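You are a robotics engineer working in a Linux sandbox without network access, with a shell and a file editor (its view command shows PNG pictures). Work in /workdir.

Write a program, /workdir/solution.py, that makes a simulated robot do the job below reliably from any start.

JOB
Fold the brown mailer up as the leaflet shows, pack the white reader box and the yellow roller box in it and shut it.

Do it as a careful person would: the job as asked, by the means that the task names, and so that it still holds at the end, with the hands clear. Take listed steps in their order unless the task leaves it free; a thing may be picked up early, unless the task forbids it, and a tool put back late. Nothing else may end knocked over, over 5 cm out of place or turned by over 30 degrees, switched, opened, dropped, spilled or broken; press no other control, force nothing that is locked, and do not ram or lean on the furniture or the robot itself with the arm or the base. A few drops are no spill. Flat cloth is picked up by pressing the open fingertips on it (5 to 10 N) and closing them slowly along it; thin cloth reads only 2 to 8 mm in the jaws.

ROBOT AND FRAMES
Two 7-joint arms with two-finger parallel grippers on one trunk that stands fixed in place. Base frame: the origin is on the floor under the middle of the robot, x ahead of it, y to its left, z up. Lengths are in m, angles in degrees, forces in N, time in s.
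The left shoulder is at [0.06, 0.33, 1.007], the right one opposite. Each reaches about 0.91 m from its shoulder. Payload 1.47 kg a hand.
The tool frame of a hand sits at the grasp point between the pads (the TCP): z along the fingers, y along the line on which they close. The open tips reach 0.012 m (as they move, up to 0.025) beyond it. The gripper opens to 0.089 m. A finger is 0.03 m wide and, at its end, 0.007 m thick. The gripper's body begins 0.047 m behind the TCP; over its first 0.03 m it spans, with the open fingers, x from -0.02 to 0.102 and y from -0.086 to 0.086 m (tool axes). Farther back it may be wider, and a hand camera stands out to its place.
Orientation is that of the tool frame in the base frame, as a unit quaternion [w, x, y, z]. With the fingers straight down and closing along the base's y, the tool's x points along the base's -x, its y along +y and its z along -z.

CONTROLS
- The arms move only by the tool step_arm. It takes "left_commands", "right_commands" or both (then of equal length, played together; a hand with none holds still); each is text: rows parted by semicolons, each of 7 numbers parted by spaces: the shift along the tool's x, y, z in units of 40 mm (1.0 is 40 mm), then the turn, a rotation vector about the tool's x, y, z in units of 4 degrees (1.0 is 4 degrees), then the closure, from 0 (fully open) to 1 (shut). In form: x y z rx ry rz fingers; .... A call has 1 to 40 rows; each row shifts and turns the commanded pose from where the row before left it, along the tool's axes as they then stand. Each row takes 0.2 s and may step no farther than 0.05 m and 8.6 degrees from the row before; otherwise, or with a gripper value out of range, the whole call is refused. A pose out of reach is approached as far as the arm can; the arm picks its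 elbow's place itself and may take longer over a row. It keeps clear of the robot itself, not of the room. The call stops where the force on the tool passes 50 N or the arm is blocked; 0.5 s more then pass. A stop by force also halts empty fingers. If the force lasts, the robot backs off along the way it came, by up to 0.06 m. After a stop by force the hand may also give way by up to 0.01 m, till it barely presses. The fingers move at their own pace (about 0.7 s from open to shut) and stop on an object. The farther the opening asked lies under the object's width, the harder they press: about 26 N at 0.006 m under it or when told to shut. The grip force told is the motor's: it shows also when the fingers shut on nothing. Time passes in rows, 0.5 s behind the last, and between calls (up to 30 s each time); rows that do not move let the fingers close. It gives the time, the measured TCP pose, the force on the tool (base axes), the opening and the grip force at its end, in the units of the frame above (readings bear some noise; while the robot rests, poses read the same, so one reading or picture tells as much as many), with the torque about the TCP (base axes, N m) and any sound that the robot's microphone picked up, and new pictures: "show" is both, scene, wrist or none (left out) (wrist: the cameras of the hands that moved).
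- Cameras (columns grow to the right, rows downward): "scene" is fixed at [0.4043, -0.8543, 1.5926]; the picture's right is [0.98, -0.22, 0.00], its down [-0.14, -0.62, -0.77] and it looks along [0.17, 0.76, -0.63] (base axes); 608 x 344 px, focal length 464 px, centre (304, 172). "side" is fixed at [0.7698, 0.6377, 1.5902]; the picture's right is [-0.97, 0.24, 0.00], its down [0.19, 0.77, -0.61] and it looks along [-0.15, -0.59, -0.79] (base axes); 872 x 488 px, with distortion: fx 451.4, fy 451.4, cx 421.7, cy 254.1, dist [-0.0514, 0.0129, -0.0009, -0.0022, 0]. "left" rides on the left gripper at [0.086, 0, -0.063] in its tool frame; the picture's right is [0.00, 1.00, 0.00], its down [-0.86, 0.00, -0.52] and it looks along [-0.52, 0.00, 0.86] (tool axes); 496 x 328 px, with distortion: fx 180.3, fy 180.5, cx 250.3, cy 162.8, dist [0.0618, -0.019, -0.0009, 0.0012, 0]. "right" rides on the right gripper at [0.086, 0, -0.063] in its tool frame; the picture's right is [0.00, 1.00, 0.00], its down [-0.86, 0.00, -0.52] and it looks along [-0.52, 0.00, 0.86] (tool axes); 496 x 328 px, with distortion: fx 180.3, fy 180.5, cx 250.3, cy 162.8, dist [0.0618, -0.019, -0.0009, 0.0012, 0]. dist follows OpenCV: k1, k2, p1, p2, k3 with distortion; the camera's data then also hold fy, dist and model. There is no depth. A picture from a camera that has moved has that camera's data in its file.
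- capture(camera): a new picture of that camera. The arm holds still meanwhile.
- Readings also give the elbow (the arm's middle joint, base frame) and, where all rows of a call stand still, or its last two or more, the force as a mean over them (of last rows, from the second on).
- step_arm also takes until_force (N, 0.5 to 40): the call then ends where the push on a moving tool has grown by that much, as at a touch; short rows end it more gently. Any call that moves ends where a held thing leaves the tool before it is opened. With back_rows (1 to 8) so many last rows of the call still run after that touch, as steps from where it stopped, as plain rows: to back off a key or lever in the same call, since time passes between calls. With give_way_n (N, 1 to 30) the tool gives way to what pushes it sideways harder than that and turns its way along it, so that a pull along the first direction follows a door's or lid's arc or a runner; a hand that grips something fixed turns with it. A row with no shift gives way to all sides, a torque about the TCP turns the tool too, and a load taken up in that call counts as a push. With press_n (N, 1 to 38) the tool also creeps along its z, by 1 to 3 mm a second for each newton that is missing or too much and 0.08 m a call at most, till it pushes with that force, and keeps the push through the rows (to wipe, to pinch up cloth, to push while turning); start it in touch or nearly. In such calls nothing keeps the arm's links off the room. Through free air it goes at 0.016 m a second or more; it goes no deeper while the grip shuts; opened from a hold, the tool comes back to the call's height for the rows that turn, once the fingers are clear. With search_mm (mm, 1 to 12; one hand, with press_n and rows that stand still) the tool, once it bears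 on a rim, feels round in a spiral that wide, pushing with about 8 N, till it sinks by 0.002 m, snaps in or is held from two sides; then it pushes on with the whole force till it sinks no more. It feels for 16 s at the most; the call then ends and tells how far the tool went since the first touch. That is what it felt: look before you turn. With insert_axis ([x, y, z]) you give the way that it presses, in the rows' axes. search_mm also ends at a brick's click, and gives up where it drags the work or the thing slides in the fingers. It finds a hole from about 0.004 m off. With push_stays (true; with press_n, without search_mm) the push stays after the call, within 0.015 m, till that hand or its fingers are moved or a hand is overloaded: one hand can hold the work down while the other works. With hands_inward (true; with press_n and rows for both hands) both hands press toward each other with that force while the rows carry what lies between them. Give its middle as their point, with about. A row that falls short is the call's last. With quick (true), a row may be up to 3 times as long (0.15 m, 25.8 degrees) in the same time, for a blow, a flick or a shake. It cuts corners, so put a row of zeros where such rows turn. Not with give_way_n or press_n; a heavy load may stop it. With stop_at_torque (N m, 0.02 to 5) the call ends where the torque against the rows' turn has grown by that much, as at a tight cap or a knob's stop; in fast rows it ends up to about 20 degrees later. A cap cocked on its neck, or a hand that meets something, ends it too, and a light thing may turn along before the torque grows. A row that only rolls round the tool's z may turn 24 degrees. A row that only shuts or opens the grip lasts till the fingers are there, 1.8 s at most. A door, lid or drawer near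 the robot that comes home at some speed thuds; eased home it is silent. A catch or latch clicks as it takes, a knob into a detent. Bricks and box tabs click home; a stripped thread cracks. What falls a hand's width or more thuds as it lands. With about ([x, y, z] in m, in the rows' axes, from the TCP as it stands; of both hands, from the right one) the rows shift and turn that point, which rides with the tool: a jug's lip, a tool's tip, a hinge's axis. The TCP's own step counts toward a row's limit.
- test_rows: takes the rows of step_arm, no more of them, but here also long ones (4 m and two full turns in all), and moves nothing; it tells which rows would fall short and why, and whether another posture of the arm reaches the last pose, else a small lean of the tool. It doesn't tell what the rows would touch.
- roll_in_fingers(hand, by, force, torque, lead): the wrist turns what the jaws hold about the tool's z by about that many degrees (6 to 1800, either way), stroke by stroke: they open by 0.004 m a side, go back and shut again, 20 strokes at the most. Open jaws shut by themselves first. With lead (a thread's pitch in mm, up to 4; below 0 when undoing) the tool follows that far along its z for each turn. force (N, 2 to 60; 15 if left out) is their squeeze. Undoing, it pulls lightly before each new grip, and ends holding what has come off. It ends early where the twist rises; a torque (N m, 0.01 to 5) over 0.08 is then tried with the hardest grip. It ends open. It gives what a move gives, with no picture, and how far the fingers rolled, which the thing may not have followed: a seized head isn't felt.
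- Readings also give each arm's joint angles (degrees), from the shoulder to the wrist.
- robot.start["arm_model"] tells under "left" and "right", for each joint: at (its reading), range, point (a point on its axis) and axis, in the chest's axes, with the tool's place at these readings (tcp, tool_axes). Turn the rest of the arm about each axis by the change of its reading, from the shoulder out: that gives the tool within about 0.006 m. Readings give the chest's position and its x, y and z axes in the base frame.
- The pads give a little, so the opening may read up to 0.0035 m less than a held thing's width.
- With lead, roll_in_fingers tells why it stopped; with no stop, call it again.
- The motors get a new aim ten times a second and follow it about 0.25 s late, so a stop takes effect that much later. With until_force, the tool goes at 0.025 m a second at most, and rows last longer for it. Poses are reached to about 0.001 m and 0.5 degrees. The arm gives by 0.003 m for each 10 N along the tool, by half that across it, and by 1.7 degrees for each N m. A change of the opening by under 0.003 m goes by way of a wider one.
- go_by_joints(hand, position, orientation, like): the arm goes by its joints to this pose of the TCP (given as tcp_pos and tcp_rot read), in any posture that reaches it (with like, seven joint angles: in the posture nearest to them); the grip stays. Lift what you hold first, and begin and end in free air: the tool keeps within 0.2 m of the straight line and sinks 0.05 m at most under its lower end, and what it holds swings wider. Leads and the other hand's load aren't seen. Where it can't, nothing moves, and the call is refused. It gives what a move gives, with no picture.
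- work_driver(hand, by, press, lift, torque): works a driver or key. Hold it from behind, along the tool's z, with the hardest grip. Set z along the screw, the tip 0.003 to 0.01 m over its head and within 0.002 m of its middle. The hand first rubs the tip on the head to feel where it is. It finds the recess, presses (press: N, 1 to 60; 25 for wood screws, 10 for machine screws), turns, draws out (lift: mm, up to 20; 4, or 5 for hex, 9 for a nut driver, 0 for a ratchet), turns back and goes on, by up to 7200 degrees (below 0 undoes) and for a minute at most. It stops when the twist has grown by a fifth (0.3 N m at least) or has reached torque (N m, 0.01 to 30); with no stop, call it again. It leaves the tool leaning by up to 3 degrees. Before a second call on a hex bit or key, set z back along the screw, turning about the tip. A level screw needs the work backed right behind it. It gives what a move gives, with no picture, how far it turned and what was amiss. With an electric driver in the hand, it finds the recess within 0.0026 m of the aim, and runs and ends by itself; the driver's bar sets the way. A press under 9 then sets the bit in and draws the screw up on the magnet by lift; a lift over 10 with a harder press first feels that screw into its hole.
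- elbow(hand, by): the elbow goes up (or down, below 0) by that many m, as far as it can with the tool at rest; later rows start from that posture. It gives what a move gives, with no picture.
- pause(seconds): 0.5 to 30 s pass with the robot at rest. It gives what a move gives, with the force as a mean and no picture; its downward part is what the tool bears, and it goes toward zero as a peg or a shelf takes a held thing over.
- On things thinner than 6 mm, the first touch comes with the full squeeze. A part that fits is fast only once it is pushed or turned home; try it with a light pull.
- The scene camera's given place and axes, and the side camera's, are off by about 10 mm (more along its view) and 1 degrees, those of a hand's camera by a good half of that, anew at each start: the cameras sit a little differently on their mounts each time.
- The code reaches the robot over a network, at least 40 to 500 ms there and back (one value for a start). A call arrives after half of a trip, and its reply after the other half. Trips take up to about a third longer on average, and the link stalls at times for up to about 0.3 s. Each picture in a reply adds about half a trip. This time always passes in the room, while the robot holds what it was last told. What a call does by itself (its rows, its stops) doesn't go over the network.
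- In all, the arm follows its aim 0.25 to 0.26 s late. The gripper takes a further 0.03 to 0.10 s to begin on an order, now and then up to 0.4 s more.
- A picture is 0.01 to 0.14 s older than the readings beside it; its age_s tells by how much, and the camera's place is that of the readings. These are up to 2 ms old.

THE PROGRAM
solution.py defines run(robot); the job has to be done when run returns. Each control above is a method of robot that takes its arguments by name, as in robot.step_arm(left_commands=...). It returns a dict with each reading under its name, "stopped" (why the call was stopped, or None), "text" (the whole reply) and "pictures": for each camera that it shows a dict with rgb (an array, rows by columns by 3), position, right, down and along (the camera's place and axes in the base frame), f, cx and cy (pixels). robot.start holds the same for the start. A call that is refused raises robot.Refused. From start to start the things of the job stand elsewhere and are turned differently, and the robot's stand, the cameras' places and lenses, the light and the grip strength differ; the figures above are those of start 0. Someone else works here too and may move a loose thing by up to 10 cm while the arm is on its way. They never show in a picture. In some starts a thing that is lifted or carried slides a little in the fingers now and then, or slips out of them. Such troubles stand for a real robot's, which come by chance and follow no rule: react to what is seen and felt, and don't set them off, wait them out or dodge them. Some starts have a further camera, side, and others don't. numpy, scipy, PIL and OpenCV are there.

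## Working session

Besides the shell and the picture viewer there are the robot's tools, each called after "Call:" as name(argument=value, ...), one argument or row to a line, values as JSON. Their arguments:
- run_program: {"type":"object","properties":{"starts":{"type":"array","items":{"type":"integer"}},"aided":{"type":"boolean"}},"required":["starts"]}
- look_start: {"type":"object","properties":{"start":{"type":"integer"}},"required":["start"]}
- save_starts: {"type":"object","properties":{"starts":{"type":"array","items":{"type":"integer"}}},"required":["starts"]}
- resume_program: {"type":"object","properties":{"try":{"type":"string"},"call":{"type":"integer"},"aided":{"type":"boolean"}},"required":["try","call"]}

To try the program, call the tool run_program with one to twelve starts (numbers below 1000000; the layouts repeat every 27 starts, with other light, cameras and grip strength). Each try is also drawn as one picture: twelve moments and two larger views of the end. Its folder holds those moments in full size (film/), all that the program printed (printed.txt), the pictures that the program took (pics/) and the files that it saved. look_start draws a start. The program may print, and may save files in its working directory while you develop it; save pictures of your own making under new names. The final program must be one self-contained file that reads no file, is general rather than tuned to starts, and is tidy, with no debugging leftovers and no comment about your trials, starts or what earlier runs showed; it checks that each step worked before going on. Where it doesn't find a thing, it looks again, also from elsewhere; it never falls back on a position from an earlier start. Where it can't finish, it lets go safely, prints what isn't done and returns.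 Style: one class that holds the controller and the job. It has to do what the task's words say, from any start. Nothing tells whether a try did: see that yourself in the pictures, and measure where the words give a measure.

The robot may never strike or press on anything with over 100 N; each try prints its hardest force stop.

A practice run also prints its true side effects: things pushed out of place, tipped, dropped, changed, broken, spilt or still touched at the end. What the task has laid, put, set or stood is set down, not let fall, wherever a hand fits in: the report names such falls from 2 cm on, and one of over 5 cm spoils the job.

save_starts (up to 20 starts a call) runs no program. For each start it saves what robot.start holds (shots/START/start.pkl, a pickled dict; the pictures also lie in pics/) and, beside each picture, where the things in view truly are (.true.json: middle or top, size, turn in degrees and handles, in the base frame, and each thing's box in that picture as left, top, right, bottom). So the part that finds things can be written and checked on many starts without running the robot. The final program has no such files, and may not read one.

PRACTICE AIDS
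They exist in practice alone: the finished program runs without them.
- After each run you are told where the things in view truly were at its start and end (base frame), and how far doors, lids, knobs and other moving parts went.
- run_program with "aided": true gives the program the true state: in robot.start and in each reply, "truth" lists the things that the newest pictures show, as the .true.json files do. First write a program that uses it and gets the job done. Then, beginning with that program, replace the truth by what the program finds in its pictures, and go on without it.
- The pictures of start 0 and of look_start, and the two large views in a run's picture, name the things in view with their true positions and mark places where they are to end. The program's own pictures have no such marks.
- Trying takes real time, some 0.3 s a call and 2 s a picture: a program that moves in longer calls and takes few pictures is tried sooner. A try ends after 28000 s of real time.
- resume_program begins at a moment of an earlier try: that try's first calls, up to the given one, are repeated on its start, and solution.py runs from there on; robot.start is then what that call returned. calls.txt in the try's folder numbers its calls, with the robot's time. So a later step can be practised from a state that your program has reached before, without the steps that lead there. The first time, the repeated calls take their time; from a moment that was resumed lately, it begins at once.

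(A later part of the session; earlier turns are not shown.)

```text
truly, parts that move: brown mailer right inner wall turns from 90 (shut) to 0 (open) degrees: 0 at the start, 0 to 109.4 on the way, 96.1 at the end; brown mailer right wall top turns from 90 (shut) to 0 (open) degrees: 0 at the start, 0 to 99 on the way, 83.2 at the end; brown mailer right outer wall turns from 90 (shut) to 0 (open) degrees: -0 at the start, -0 to 90.7 on the way, 89.6 at the end; brown mailer right back ear turns from 90 (shut) to 0 (open) degrees: 0 at the start, -4.9 to 148.5 on the way, 89.5 at the end; brown mailer right front ear turns from 90 (shut) to 0 (open) degrees: -0 at the start, -19.5 to 147 on the way, 89.5 at the end; brown mailer right lid wing turns from 90 (shut) to 0 (open) degrees: 0 at the start, -15.5 to 155.6 on the way, 89 at the end; brown mailer back wall turns from 90 (shut) to 0 (open) degrees: -0 at the start, -0.1 to 139.7 on the way, 91.2 at the end; brown mailer front wall turns from 90 (shut) to 0 (open) degrees: 0 at the start, 0 to 144.6 on the way, 87.7 at the end
The mailer is folded, packed and shut.

start 1016: the program ran to its end; ended at 652 s after 327 calls; force stops 0; side effects: none; picture: runs/066_start1016/film.png
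truly, at the start (base frame, m): brown mailer middle [0.538, 0.066, 0.741], turned -116.0 degrees; white reader box middle [0.76, -0.212, 0.749], turned 151.0 degrees; brown mailer inside top [0.541, 0.064, 0.743], turned -116.0 degrees; yellow roller box middle [0.84, 0.272, 0.749], turned -24.0 degrees; spare printer module middle [0.601, 0.367, 0.756], turned -69.0 degrees; red keypad box middle [0.472, 0.351, 0.749], turned -114.0 degrees; brown mailer left inner wall middle [0.622, 0.243, 0.741], turned to 0.0 degrees (shut 90.0, open 0.0); brown mailer left front ear middle [0.512, 0.211, 0.741], turned to -0.0 degrees (shut 90.0, open 0.0); brown mailer left wall top middle [0.608, 0.213, 0.741], turned to 0.0 degrees (shut 90.0, open 0.0); brown mailer left outer wall middle [0.593, 0.182, 0.741], turned to -0.0 degrees (shut 90.0, open 0.0); brown mailer left back ear middle [0.667, 0.137, 0.741], turned to 0.0 degrees (shut 90.0, open 0.0); cover sheet middle [0.61, 0.62, 0.776], turned 0.0 degrees; brown mailer front wall middle [0.459, 0.103, 0.741], turned to 0.0 degrees (shut 90.0, open 0.0); sheet rest middle [0.61, 0.62, 0.757], turned 0.0 degrees; brown mailer left lid wing middle [0.741, 0.09, 0.741], turned to 0.0 degrees (shut 90.0, open 0.0); brown mailer back wall middle [0.616, 0.028, 0.741], turned to -0.0 degrees (shut 90.0, open 0.0)
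truly, at the end (base frame, m): brown mailer middle [0.441, -0.038, 0.741], turned -106.0 degrees; white reader box middle [0.435, -0.065, 0.752], turned 165.0 degrees; brown mailer inside top [0.444, -0.04, 0.743], turned -106.0 degrees; yellow roller box middle [0.545, 0.143, 0.749], turned -8.0 degrees; brown mailer right wall top middle [0.414, -0.13, 0.803], turned to 83.1 degrees (shut 90.0, open 0.0); brown mailer left wall top middle [0.467, 0.053, 0.803], turned to 83.6 degrees (shut 90.0, open 0.0); brown mailer left front ear middle [0.436, 0.062, 0.771], turned to 89.5 degrees (shut 90.0, open 0.0); brown mailer right outer wall middle [0.413, -0.133, 0.772], turned to 89.6 degrees (shut 90.0, open 0.0); brown mailer right lid wing middle [0.417, -0.122, 0.778], turned to 89.0 degrees (shut 90.0, open 0.0); brown mailer right back ear middle [0.444, -0.138, 0.77], turned to 89.5 degrees (shut 90.0, open 0.0); brown mailer right inner wall middle [0.415, -0.126, 0.773], turned to 96.2 degrees (shut 90.0, open 0.0); brown mailer left lid wing middle [0.465, 0.045, 0.778], turned to 89.0 degrees (shut 90.0, open 0.0); brown mailer left outer wall middle [0.468, 0.056, 0.772], turned to 89.6 degrees (shut 90.0, open 0.0); brown mailer left inner wall middle [0.466, 0.049, 0.773], turned to 95.7 degrees (shut 90.0, open 0.0); brown mailer right front ear middle [0.383, -0.121, 0.771], turned to 89.5 degrees (shut 90.0, open 0.0); green display box middle [0.51, -0.227, 0.749], turned -97.0 degrees
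truly, parts that move: brown mailer left inner wall turns from 90 (shut) to 0 (open) degrees: 0 at the start, 0 to 109.9 on the way, 95.7 at the end; brown mailer left front ear turns from 90 (shut) to 0 (open) degrees: -0 at the start, -12.6 to 148.3 on the way, 89.5 at the end; brown mailer left wall top turns from 90 (shut) to 0 (open) degrees: 0 at the start, -0.2 to 98.8 on the way, 83.6 at the end; brown mailer left outer wall turns from 90 (shut) to 0 (open) degrees: -0 at the start, -0 to 90.6 on the way, 89.6 at the end; brown mailer left back ear turns from 90 (shut) to 0 (open) degrees: 0 at the start, -4.9 to 148.5 on the way, 89.5 at the end; brown mailer front wall turns from 90 (shut) to 0 (open) degrees: 0 at the start, 0 to 141.8 on the way, 89.1 at the end; brown mailer left lid wing turns from 90 (shut) to 0 (open) degrees: 0 at the start, 0 to 154 on the way, 89 at the end; brown mailer back wall turns from 90 (shut) to 0 (open) degrees: -0 at the start, -0 to 139.8 on the way, 91.3 at the end
The mailer is folded, packed and shut.

start 1017: the program ran to its end; ended at 641 s after 329 calls; force stops 0; side effects: none; picture: runs/066_start1017/film.png
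truly, at the start (base frame, m): brown mailer middle [0.461, 0.033, 0.741], turned -118.0 degrees; white reader box middle [0.71, -0.218, 0.749], turned 77.0 degrees; brown mailer inside top [0.465, 0.032, 0.743], turned -118.0 degrees; yellow roller box middle [0.74, 0.22, 0.749], turned 11.0 degrees; green display box middle [0.497, -0.226, 0.749], turned -87.0 degrees; brown mailer right lid wing middle [0.562, -0.145, 0.741], turned to 0.0 degrees (shut 90.0, open 0.0); brown mailer right back ear middle [0.48, -0.113, 0.741], turned to 0.0 degrees (shut 90.0, open 0.0); blue battery middle [0.563, -0.323, 0.749], turned -72.0 degrees; brown mailer lid middle [0.613, -0.048, 0.741], turned to -0.0 degrees (shut 90.0, open 0.0); brown mailer right wall top middle [0.385, -0.11, 0.741], turned to 0.0 degrees (shut 90.0, open 0.0); brown mailer right outer wall middle [0.4, -0.08, 0.741], turned to -0.0 degrees (shut 90.0, open 0.0); brown mailer tuck flap middle [0.685, -0.086, 0.741], turned to -0.0 degrees (shut 90.0, open 0.0); brown mailer back wall middle [0.538, -0.008, 0.741], turned to -0.0 degrees (shut 90.0, open 0.0); brown mailer right inner wall middle [0.369, -0.14, 0.741], turned to 0.0 degrees (shut 90.0, open 0.0); cover sheet middle [0.56, 0.62, 0.776], turned 0.0 degrees; brown mailer right front ear middle [0.329, -0.032, 0.741], turned to -0.0 degrees (shut 90.0, open 0.0)
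truly, at the end (base frame, m): brown mailer middle [0.503, 0.062, 0.741], turned -107.0 degrees; white reader box middle [0.499, 0.033, 0.752], turned -18.0 degrees; brown mailer inside top [0.507, 0.06, 0.743], turned -107.0 degrees; yellow roller box middle [0.512, 0.086, 0.752], turned -17.0 degrees; brown mailer right wall top middle [0.475, -0.029, 0.802], turned to 92.2 degrees (shut 90.0, open 0.0); brown mailer left wall top middle [0.531, 0.152, 0.803], turned to 81.5 degrees (shut 90.0, open 0.0); brown mailer right outer wall middle [0.474, -0.032, 0.772], turned to 89.6 degrees (shut 90.0, open 0.0); brown mailer right lid wing middle [0.478, -0.022, 0.778], turned to 89.0 degrees (shut 90.0, open 0.0); brown mailer right back ear middle [0.504, -0.038, 0.77], turned to 89.5 degrees (shut 90.0, open 0.0); brown mailer left front ear middle [0.501, 0.162, 0.771], turned to 89.5 degrees (shut 90.0, open 0.0); brown mailer right inner wall middle [0.476, -0.026, 0.772], turned to 87.2 degrees (shut 90.0, open 0.0); red keypad box middle [0.442, 0.291, 0.749], turned -72.0 degrees; brown mailer right front ear middle [0.444, -0.02, 0.771], turned to 89.5 degrees (shut 90.0, open 0.0); brown mailer left lid wing middle [0.53, 0.145, 0.778], turned to 89.0 degrees (shut 90.0, open 0.0); brown mailer left outer wall middle [0.532, 0.156, 0.772], turned to 89.6 degrees (shut 90.0, open 0.0); brown mailer left inner wall middle [0.53, 0.149, 0.774], turned to 97.7 degrees (shut 90.0, open 0.0)
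truly, parts that move: brown mailer right lid wing turns from 90 (shut) to 0 (open) degrees: 0 at the start, -16.6 to 158.7 on the way, 89 at the end; brown mailer right back ear turns from 90 (shut) to 0 (open) degrees: 0 at the start, -4.3 to 146.6 on the way, 89.5 at the end; brown mailer lid turns from 90 (shut) to 0 (open) degrees: -0 at the start, -4.9 to 91.2 on the way, 91.1 at the end; brown mailer right wall top turns from 90 (shut) to 0 (open) degrees: 0 at the start, 0 to 99.3 on the way, 92.2 at the end; brown mailer right outer wall turns from 90 (shut) to 0 (open) degrees: -0 at the start, -0 to 91 on the way, 89.6 at the end; brown mailer tuck flap turns from 90 (shut) to 0 (open) degrees: -0 at the start, -0.3 to 118.4 on the way, 88.4 at the end; brown mailer back wall turns from 90 (shut) to 0 (open) degrees: -0 at the start, -0 to 139.3 on the way, 91.2 at the end; brown mailer right inner wall turns from 90 (shut) to 0 (open) degrees: 0 at the start, 0 to 110.1 on the way, 87.2 at the end
The mailer is folded, packed and shut.

start 1018: the program ran to its end; ended at 602 s after 326 calls; force stops 0; side effects: none; picture: runs/066_start1018/film.png
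truly, at the start (base frame, m): brown mailer middle [0.536, 0.055, 0.741], turned -102.0 degrees; white reader box middle [0.74, -0.265, 0.749], turned -59.0 degrees; brown mailer inside top [0.54, 0.054, 0.743], turned -102.0 degrees; yellow roller box middle [0.785, 0.282, 0.749], turned -109.0 degrees; brown mailer left inner wall middle [0.577, 0.247, 0.741], turned to 0.0 degrees (shut 90.0, open 0.0); brown mailer left wall top middle [0.57, 0.214, 0.741], turned to 0.0 degrees (shut 90.0, open 0.0); red keypad box middle [0.556, 0.357, 0.749], turned -105.0 degrees; spare printer module middle [0.686, 0.26, 0.756], turned -62.0 degrees; brown mailer left outer wall middle [0.563, 0.181, 0.741], turned to -0.0 degrees (shut 90.0, open 0.0); brown mailer left front ear middle [0.478, 0.19, 0.741], turned to -0.0 degrees (shut 90.0, open 0.0); brown mailer left back ear middle [0.645, 0.154, 0.741], turned to 0.0 degrees (shut 90.0, open 0.0); brown mailer left lid wing middle [0.728, 0.126, 0.741], turned to 0.0 degrees (shut 90.0, open 0.0); brown mailer front wall middle [0.452, 0.073, 0.741], turned to 0.0 degrees (shut 90.0, open 0.0); brown mailer back wall middle [0.622, 0.037, 0.741], turned to -0.0 degrees (shut 90.0, open 0.0); brown mailer lid middle [0.705, 0.019, 0.741], turned to -0.0 degrees (shut 90.0, open 0.0); cover sheet middle [0.61, 0.62, 0.776], turned 0.0 degrees
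truly, at the end (base frame, m): brown mailer middle [0.507, 0.044, 0.741], turned -92.0 degrees; white reader box middle [0.512, 0.019, 0.752], turned -2.0 degrees; brown mailer inside top [0.511, 0.044, 0.743], turned -92.0 degrees; yellow roller box middle [0.509, 0.073, 0.752], turned 178.0 degrees; brown mailer right wall top middle [0.504, -0.051, 0.803], turned to 82.4 degrees (shut 90.0, open 0.0); brown mailer left wall top middle [0.51, 0.139, 0.803], turned to 82.6 degrees (shut 90.0, open 0.0); brown mailer right outer wall middle [0.504, -0.054, 0.772], turned to 89.6 degrees (shut 90.0, open 0.0); brown mailer right lid wing middle [0.505, -0.043, 0.778], turned to 89.0 degrees (shut 90.0, open 0.0); brown mailer right inner wall middle [0.504, -0.047, 0.773], turned to 96.9 degrees (shut 90.0, open 0.0); brown mailer left outer wall middle [0.51, 0.143, 0.772], turned to 89.6 degrees (shut 90.0, open 0.0); brown mailer left front ear middle [0.478, 0.14, 0.771], turned to 89.5 degrees (shut 90.0, open 0.0); brown mailer left lid wing middle [0.51, 0.131, 0.778], turned to 89.0 degrees (shut 90.0, open 0.0); brown mailer left inner wall middle [0.51, 0.135, 0.773], turned to 96.6 degrees (shut 90.0, open 0.0); brown mailer right back ear middle [0.535, -0.052, 0.77], turned to 89.5 degrees (shut 90.0, open 0.0); brown mailer left back ear middle [0.541, 0.138, 0.77], turned to 89.5 degrees (shut 90.0, open 0.0); red keypad box middle [0.556, 0.357, 0.749], turned -105.0 degrees
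truly, parts that move: brown mailer left inner wall turns from 90 (shut) to 0 (open) degrees: 0 at the start, 0 to 109.5 on the way, 96.6 at the end; brown mailer left wall top turns from 90 (shut) to 0 (open) degrees: 0 at the start, -0.2 to 99.1 on the way, 82.6 at the end; brown mailer left outer wall turns from 90 (shut) to 0 (open) degrees: -0 at the start, -0.1 to 90.4 on the way, 89.6 at the end; brown mailer left front ear turns from 90 (shut) to 0 (open) degrees: -0 at the start, -12.9 to 144.4 on the way, 89.5 at the end; brown mailer left back ear turns from 90 (shut) to 0 (open) degrees: 0 at the start, -4.5 to 149.3 on the way, 89.5 at the end; brown mailer left lid wing turns from 90 (shut) to 0 (open) degrees: 0 at the start, 0 to 156.5 on the way, 89 at the end; brown mailer front wall turns from 90 (shut) to 0 (open) degrees: 0 at the start, 0 to 142.2 on the way, 88.5 at the end; brown mailer back wall turns from 90 (shut) to 0 (open) degrees: -0 at the start, -0 to 139.4 on the way, 91.3 at the end
The mailer is folded, packed and shut.

start 1020: the program ran to its end; ended at 619 s after 329 calls; force stops 0; side effects: none; picture: runs/066_start1020/film.png
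truly, at the start (base frame, m): brown mailer middle [0.459, 0.015, 0.741], turned -100.0 degrees; white reader box middle [0.54, -0.377, 0.749], turned 156.0 degrees; brown mailer inside top [0.463, 0.015, 0.743], turned -100.0 degrees; yellow roller box middle [0.611, 0.243, 0.749], turned -39.0 degrees; brown mailer right wall top middle [0.43, -0.145, 0.741], turned to 0.0 degrees (shut 90.0, open 0.0); brown mailer right inner wall middle [0.424, -0.178, 0.741], turned to 0.0 degrees (shut 90.0, open 0.0); brown mailer left outer wall middle [0.482, 0.142, 0.741], turned to -0.0 degrees (shut 90.0, open 0.0); brown mailer right outer wall middle [0.436, -0.112, 0.741], turned to -0.0 degrees (shut 90.0, open 0.0); brown mailer left front ear middle [0.396, 0.149, 0.741], turned to -0.0 degrees (shut 90.0, open 0.0); brown mailer left wall top middle [0.488, 0.176, 0.741], turned to 0.0 degrees (shut 90.0, open 0.0); brown mailer right back ear middle [0.522, -0.118, 0.741], turned to 0.0 degrees (shut 90.0, open 0.0); brown mailer left inner wall middle [0.494, 0.208, 0.741], turned to 0.0 degrees (shut 90.0, open 0.0); brown mailer right front ear middle [0.354, -0.087, 0.741], turned to -0.0 degrees (shut 90.0, open 0.0); brown mailer front wall middle [0.374, 0.031, 0.741], turned to 0.0 degrees (shut 90.0, open 0.0); brown mailer left back ear middle [0.565, 0.118, 0.741], turned to 0.0 degrees (shut 90.0, open 0.0); green display box middle [0.444, -0.296, 0.749], turned -114.0 degrees
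truly, at the end (base frame, m): brown mailer middle [0.435, 0.005, 0.741], turned -97.0 degrees; white reader box middle [0.434, -0.026, 0.752], turned 174.0 degrees; brown mailer inside top [0.439, 0.005, 0.743], turned -97.0 degrees; yellow roller box middle [0.44, 0.027, 0.752], turned -7.0 degrees; brown mailer right wall top middle [0.423, -0.089, 0.803], turned to 81.6 degrees (shut 90.0, open 0.0); brown mailer left wall top middle [0.446, 0.099, 0.803], turned to 82.4 degrees (shut 90.0, open 0.0); brown mailer right outer wall middle [0.422, -0.093, 0.772], turned to 89.6 degrees (shut 90.0, open 0.0); brown mailer right lid wing middle [0.424, -0.082, 0.778], turned to 89.0 degrees (shut 90.0, open 0.0); brown mailer right inner wall middle [0.423, -0.086, 0.774], turned to 97.7 degrees (shut 90.0, open 0.0); brown mailer left front ear middle [0.415, 0.103, 0.771], turned to 89.5 degrees (shut 90.0, open 0.0); brown mailer right front ear middle [0.391, -0.085, 0.771], turned to 89.5 degrees (shut 90.0, open 0.0); brown mailer left outer wall middle [0.447, 0.103, 0.772], turned to 89.6 degrees (shut 90.0, open 0.0); brown mailer right back ear middle [0.453, -0.093, 0.77], turned to 89.5 degrees (shut 90.0, open 0.0); brown mailer left lid wing middle [0.446, 0.092, 0.778], turned to 89.0 degrees (shut 90.0, open 0.0); brown mailer left inner wall middle [0.446, 0.096, 0.773], turned to 96.8 degrees (shut 90.0, open 0.0); brown mailer left back ear middle [0.477, 0.096, 0.77], turned to 89.5 degrees (shut 90.0, open 0.0)
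truly, parts that move: brown mailer right wall top turns from 90 (shut) to 0 (open) degrees: 0 at the start, 0 to 99.1 on the way, 81.6 at the end; brown mailer right inner wall turns from 90 (shut) to 0 (open) degrees: 0 at the start, 0 to 109.4 on the way, 97.7 at the end; brown mailer left outer wall turns from 90 (shut) to 0 (open) degrees: -0 at the start, -0.2 to 91.6 on the way, 89.6 at the end; brown mailer right outer wall turns from 90 (shut) to 0 (open) degrees: -0 at the start, -0 to 90.5 on the way, 89.6 at the end; brown mailer left front ear turns from 90 (shut) to 0 (open) degrees: -0 at the start, -15 to 147.6 on the way, 89.5 at the end; brown mailer left wall top turns from 90 (shut) to 0 (open) degrees: 0 at the start, -0.2 to 99.1 on the way, 82.4 at the end; brown mailer right back ear turns from 90 (shut) to 0 (open) degrees: 0 at the start, -4.2 to 145.5 on the way, 89.5 at the end; brown mailer left inner wall turns from 90 (shut) to 0 (open) degrees: 0 at the start, 0 to 109.7 on the way, 96.8 at the end
The mailer is folded, packed and shut.

start 1021: the program ran to its end; ended at 750 s after 357 calls; force stops 0; side effects: none; picture: runs/066_start1021/film.png
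truly, at the start (base frame, m): brown mailer middle [0.485, 0.101, 0.741], turned -81.0 degrees; white reader box middle [0.663, -0.079, 0.749], turned -125.0 degrees; brown mailer inside top [0.489, 0.102, 0.743], turned -81.0 degrees; yellow roller box middle [0.667, 0.337, 0.749], turned -172.0 degrees; brown mailer right front ear middle [0.419, -0.031, 0.741], turned to -0.0 degrees (shut 90.0, open 0.0); brown mailer right wall top middle [0.51, -0.06, 0.741], turned to 0.0 degrees (shut 90.0, open 0.0); brown mailer right outer wall middle [0.505, -0.026, 0.741], turned to -0.0 degrees (shut 90.0, open 0.0); brown mailer right inner wall middle [0.515, -0.093, 0.741], turned to 0.0 degrees (shut 90.0, open 0.0); green display box middle [0.381, -0.144, 0.749], turned -98.0 degrees; blue battery middle [0.548, -0.191, 0.749], turned -111.0 degrees; brown mailer right back ear middle [0.588, -0.004, 0.741], turned to 0.0 degrees (shut 90.0, open 0.0); brown mailer front wall middle [0.399, 0.088, 0.741], turned to 0.0 degrees (shut 90.0, open 0.0); red keypad box middle [0.383, 0.375, 0.749], turned -60.0 degrees; brown mailer left front ear middle [0.382, 0.206, 0.741], turned to -0.0 degrees (shut 90.0, open 0.0); brown mailer left inner wall middle [0.455, 0.295, 0.741], turned to 0.0 degrees (shut 90.0, open 0.0); brown mailer left wall top middle [0.46, 0.262, 0.741], turned to 0.0 degrees (shut 90.0, open 0.0)
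truly, at the end (base frame, m): brown mailer middle [0.475, 0.099, 0.741], turned -93.0 degrees; white reader box middle [0.474, 0.073, 0.752], turned 178.0 degrees; brown mailer inside top [0.479, 0.098, 0.743], turned -93.0 degrees; yellow roller box middle [0.484, 0.126, 0.752], turned -2.0 degrees; brown mailer right wall top middle [0.471, 0.003, 0.803], turned to 82.1 degrees (shut 90.0, open 0.0); brown mailer left wall top middle [0.479, 0.194, 0.803], turned to 82.0 degrees (shut 90.0, open 0.0); brown mailer right outer wall middle [0.47, 0.0, 0.772], turned to 89.6 degrees (shut 90.0, open 0.0); brown mailer right lid wing middle [0.471, 0.011, 0.778], turned to 89.0 degrees (shut 90.0, open 0.0); brown mailer right inner wall middle [0.471, 0.007, 0.773], turned to 97.2 degrees (shut 90.0, open 0.0); brown mailer right front ear middle [0.439, 0.005, 0.771], turned to 89.5 degrees (shut 90.0, open 0.0); brown mailer left front ear middle [0.447, 0.195, 0.771], turned to 89.5 degrees (shut 90.0, open 0.0); brown mailer left outer wall middle [0.479, 0.197, 0.772], turned to 89.6 degrees (shut 90.0, open 0.0); brown mailer left lid wing middle [0.479, 0.186, 0.778], turned to 89.0 degrees (shut 90.0, open 0.0); brown mailer left inner wall middle [0.479, 0.19, 0.773], turned to 97.3 degrees (shut 90.0, open 0.0); brown mailer right back ear middle [0.501, 0.002, 0.77], turned to 89.5 degrees (shut 90.0, open 0.0); green display box middle [0.381, -0.144, 0.749], turned -98.0 degrees
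truly, parts that move: brown mailer right front ear turns from 90 (shut) to 0 (open) degrees: -0 at the start, -10.6 to 148.5 on the way, 89.5 at the end; brown mailer right wall top turns from 90 (shut) to 0 (open) degrees: 0 at the start, 0 to 99.1 on the way, 82.1 at the end; brown mailer right outer wall turns from 90 (shut) to 0 (open) degrees: -0 at the start, -0 to 91.2 on the way, 89.6 at the end; brown mailer right inner wall turns from 90 (shut) to 0 (open) degrees: 0 at the start, 0 to 109.2 on the way, 97.2 at the end; brown mailer right back ear turns from 90 (shut) to 0 (open) degrees: 0 at the start, -4.8 to 147.7 on the way, 89.5 at the end; brown mailer front wall turns from 90 (shut) to 0 (open) degrees: 0 at the start, 0 to 140.9 on the way, 89.1 at the end; brown mailer left front ear turns from 90 (shut) to 0 (open) degrees: -0 at the start, -10.6 to 146.5 on the way, 89.5 at the end; brown mailer left inner wall turns from 90 (shut) to 0 (open) degrees: 0 at the start, 0 to 109.5 on the way, 97.3 at the end
Trying to pack the white reader box: the white reader box has slipped from the fingers
The mailer is folded, packed and shut.

start 1022: the program ran to its end; ended at 622 s after 328 calls; force stops 0; side effects: none; picture: runs/066_start1022/film.png
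truly, at the start (base frame, m): brown mailer middle [0.399, 0.017, 0.741], turned -82.0 degrees; white reader box middle [0.59, -0.342, 0.749], turned 76.0 degrees; brown mailer inside top [0.403, 0.018, 0.743], turned -82.0 degrees; yellow roller box middle [0.522, 0.253, 0.749], turned -177.0 degrees; brown mailer right wall top middle [0.423, -0.144, 0.741], turned to 0.0 degrees (shut 90.0, open 0.0); brown mailer right inner wall middle [0.428, -0.177, 0.741], turned to 0.0 degrees (shut 90.0, open 0.0); brown mailer right outer wall middle [0.418, -0.111, 0.741], turned to -0.0 degrees (shut 90.0, open 0.0); brown mailer right back ear middle [0.501, -0.089, 0.741], turned to 0.0 degrees (shut 90.0, open 0.0); brown mailer right front ear middle [0.332, -0.114, 0.741], turned to -0.0 degrees (shut 90.0, open 0.0); blue battery middle [0.524, -0.26, 0.749], turned -69.0 degrees; brown mailer left back ear middle [0.466, 0.148, 0.741], turned to 0.0 degrees (shut 90.0, open 0.0); brown mailer left outer wall middle [0.38, 0.145, 0.741], turned to -0.0 degrees (shut 90.0, open 0.0); brown mailer left wall top middle [0.375, 0.178, 0.741], turned to 0.0 degrees (shut 90.0, open 0.0); brown mailer left inner wall middle [0.37, 0.211, 0.741], turned to 0.0 degrees (shut 90.0, open 0.0); brown mailer left lid wing middle [0.554, 0.151, 0.741], turned to 0.0 degrees (shut 90.0, open 0.0); brown mailer right lid wing middle [0.586, -0.066, 0.741], turned to 0.0 degrees (shut 90.0, open 0.0)
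truly, at the end (base frame, m): brown mailer middle [0.392, 0.006, 0.741], turned -93.0 degrees; white reader box middle [0.392, -0.024, 0.752], turned -3.0 degrees; brown mailer inside top [0.396, 0.006, 0.743], turned -93.0 degrees; yellow roller box middle [0.395, 0.032, 0.752], turned 177.0 degrees; brown mailer right wall top middle [0.387, -0.089, 0.803], turned to 83.4 degrees (shut 90.0, open 0.0); brown mailer left wall top middle [0.397, 0.102, 0.803], turned to 82.0 degrees (shut 90.0, open 0.0); brown mailer right outer wall middle [0.387, -0.092, 0.772], turned to 89.6 degrees (shut 90.0, open 0.0); brown mailer right lid wing middle [0.388, -0.081, 0.778], turned to 89.0 degrees (shut 90.0, open 0.0); brown mailer right front ear middle [0.355, -0.087, 0.771], turned to 89.5 degrees (shut 90.0, open 0.0); brown mailer right inner wall middle [0.387, -0.085, 0.773], turned to 95.9 degrees (shut 90.0, open 0.0); brown mailer left front ear middle [0.366, 0.103, 0.771], turned to 89.5 degrees (shut 90.0, open 0.0); brown mailer left outer wall middle [0.398, 0.105, 0.772], turned to 89.6 degrees (shut 90.0, open 0.0); brown mailer left lid wing middle [0.398, 0.094, 0.778], turned to 89.0 degrees (shut 90.0, open 0.0); brown mailer left inner wall middle [0.397, 0.098, 0.773], turned to 97.2 degrees (shut 90.0, open 0.0); brown mailer right back ear middle [0.418, -0.09, 0.77], turned to 89.5 degrees (shut 90.0, open 0.0); brown mailer left back ear middle [0.428, 0.1, 0.77], turned to 89.5 degrees (shut 90.0, open 0.0)
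truly, parts that move: brown mailer right wall top turns from 90 (shut) to 0 (open) degrees: 0 at the start, 0 to 99.2 on the way, 83.4 at the end; brown mailer right inner wall turns from 90 (shut) to 0 (open) degrees: 0 at the start, 0 to 109.1 on the way, 95.9 at the end; brown mailer right outer wall turns from 90 (shut) to 0 (open) degrees: -0 at the start, -0 to 91.2 on the way, 89.6 at the end; brown mailer right back ear turns from 90 (shut) to 0 (open) degrees: 0 at the start, -5 to 146.7 on the way, 89.5 at the end; brown mailer right front ear turns from 90 (shut) to 0 (open) degrees: -0 at the start, -19.8 to 146.7 on the way, 89.5 at the end; brown mailer left back ear turns from 90 (shut) to 0 (open) degrees: 0 at the start, -5.2 to 144.6 on the way, 89.5 at the end; brown mailer left outer wall turns from 90 (shut) to 0 (open) degrees: -0 at the start, -0.8 to 90.4 on the way, 89.6 at the end; brown mailer left wall top turns from 90 (shut) to 0 (open) degrees: 0 at the start, -0.1 to 99.2 on the way, 82 at the end
The mailer is folded, packed and shut.

start 1023: the program ran to its end; ended at 624 s after 339 calls; force stops 1, the hardest at 50 N; side effects: none; picture: runs/066_start1023/film.png
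truly, at the start (base frame, m): brown mailer middle [0.405, -0.097, 0.741], turned -71.0 degrees; white reader box middle [0.663, -0.306, 0.749], turned 5.0 degrees; brown mailer inside top [0.408, -0.096, 0.743], turned -71.0 degrees; yellow roller box middle [0.692, 0.213, 0.749], turned -141.0 degrees; cover sheet middle [0.51, 0.52, 0.776], turned 0.0 degrees; sheet rest middle [0.51, 0.52, 0.757], turned 0.0 degrees; short divider middle [0.41, 0.82, 0.756], turned -90.0 degrees; short divider middle [0.38, 0.82, 0.756], turned -90.0 degrees; divider rack middle [0.395, 0.82, 0.746], turned -90.0 degrees; short divider middle [0.35, 0.82, 0.756], turned -90.0 degrees; green display box middle [0.359, -0.342, 0.749], turned -68.0 degrees; layer leaflet middle [0.813, 0.82, 0.873], turned -90.0 degrees; blue battery middle [0.553, -0.413, 0.749], turned -98.0 degrees
truly, at the end (base frame, m): brown mailer middle [0.421, -0.125, 0.741], turned -90.0 degrees; white reader box middle [0.42, -0.15, 0.752], turned -179.0 degrees; brown mailer inside top [0.425, -0.125, 0.743], turned -90.0 degrees; yellow roller box middle [0.422, -0.098, 0.752], turned -180.0 degrees; brown mailer right wall top middle [0.422, -0.221, 0.803], turned to 83.7 degrees (shut 90.0, open 0.0); brown mailer left wall top middle [0.421, -0.03, 0.803], turned to 81.8 degrees (shut 90.0, open 0.0); brown mailer right outer wall middle [0.422, -0.224, 0.772], turned to 89.6 degrees (shut 90.0, open 0.0); brown mailer right lid wing middle [0.423, -0.213, 0.778], turned to 89.0 degrees (shut 90.0, open 0.0); brown mailer right front ear middle [0.39, -0.221, 0.771], turned to 89.5 degrees (shut 90.0, open 0.0); green display box middle [0.355, -0.342, 0.749], turned -69.0 degrees; brown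 mailer left outer wall middle [0.421, -0.027, 0.772], turned to 89.6 degrees (shut 90.0, open 0.0); brown mailer left lid wing middle [0.421, -0.038, 0.778], turned to 89.0 degrees (shut 90.0, open 0.0); brown mailer right inner wall middle [0.422, -0.217, 0.773], turned to 95.6 degrees (shut 90.0, open 0.0); brown mailer left front ear middle [0.389, -0.031, 0.771], turned to 89.5 degrees (shut 90.0, open 0.0); brown mailer left inner wall middle [0.421, -0.034, 0.773], turned to 97.5 degrees (shut 90.0, open 0.0); brown mailer right back ear middle [0.453, -0.22, 0.77], turned to 89.5 degrees (shut 90.0, open 0.0)
truly, parts that move: brown mailer right outer wall turns from 90 (shut) to 0 (open) degrees: -0 at the start, -0.2 to 90.7 on the way, 89.6 at the end; brown mailer right back ear turns from 90 (shut) to 0 (open) degrees: 0 at the start, -4.4 to 147.2 on the way, 89.5 at the end; brown mailer right wall top turns from 90 (shut) to 0 (open) degrees: 0 at the start, 0 to 98.9 on the way, 83.7 at the end; brown mailer back wall turns from 90 (shut) to 0 (open) degrees: -0 at the start, -0 to 139.4 on the way, 91.2 at the end; brown mailer right inner wall turns from 90 (shut) to 0 (open) degrees: 0 at the start, 0 to 110 on the way, 95.6 at the end; brown mailer right front ear turns from 90 (shut) to 0 (open) degrees: -0 at the start, -16.2 to 147.8 on the way, 89.5 at the end; brown mailer left lid wing turns from 90 (shut) to 0 (open) degrees: 0 at the start, 0 to 155.7 on the way, 89 at the end; brown mailer left back ear turns from 90 (shut) to 0 (open) degrees: 0 at the start, -4.5 to 148.3 on the way, 89.5 at the end
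Trying to fold in the left ears: the arm was stopped: stopped in row 3 (right hand): the force on the tool passed its limit at 50 N (the readings are from after the stop); the commanded pose is now the measured one
The mailer is folded, packed and shut.
```

```bash
cd /workdir; ls; ls runs | tail -15; wc -l src/*.py
```

```text
__pycache__
build.py
bx.py
cal.py
col.py
dev.py
dev_tail.py
ev.py
exp1.py
full.py
geo.py
handview.py
kin.py
layouts.py
lg.py
lk.py
log.txt
m.py
m2.py
m3.py
m4.py
mock.py
mont.py
off.py
old_steps.py
ov.py
pics
raw.txt
rolls.py
rt.py
runs
shots
solution.py
src
start0
steps.py
steps_041.py
sv.py
t1.py
util.py
v
063_start41
063_start42
063_start43
063_start45
063_start53
066_start1010
066_start1012
066_start1016
066_start1017
066_start1018
066_start1020
066_start1021
066_start1022
066_start1023
066_start41
  129 src/00_head.py
   46 src/05_model.py
  223 src/10_motion.py
  204 src/20_vision.py
  136 src/30_search.py
  130 src/40_slide.py
  425 src/50_fold.py
  154 src/60_pack.py
  106 src/70_shut.py
   56 src/90_run.py
 1609 total
```

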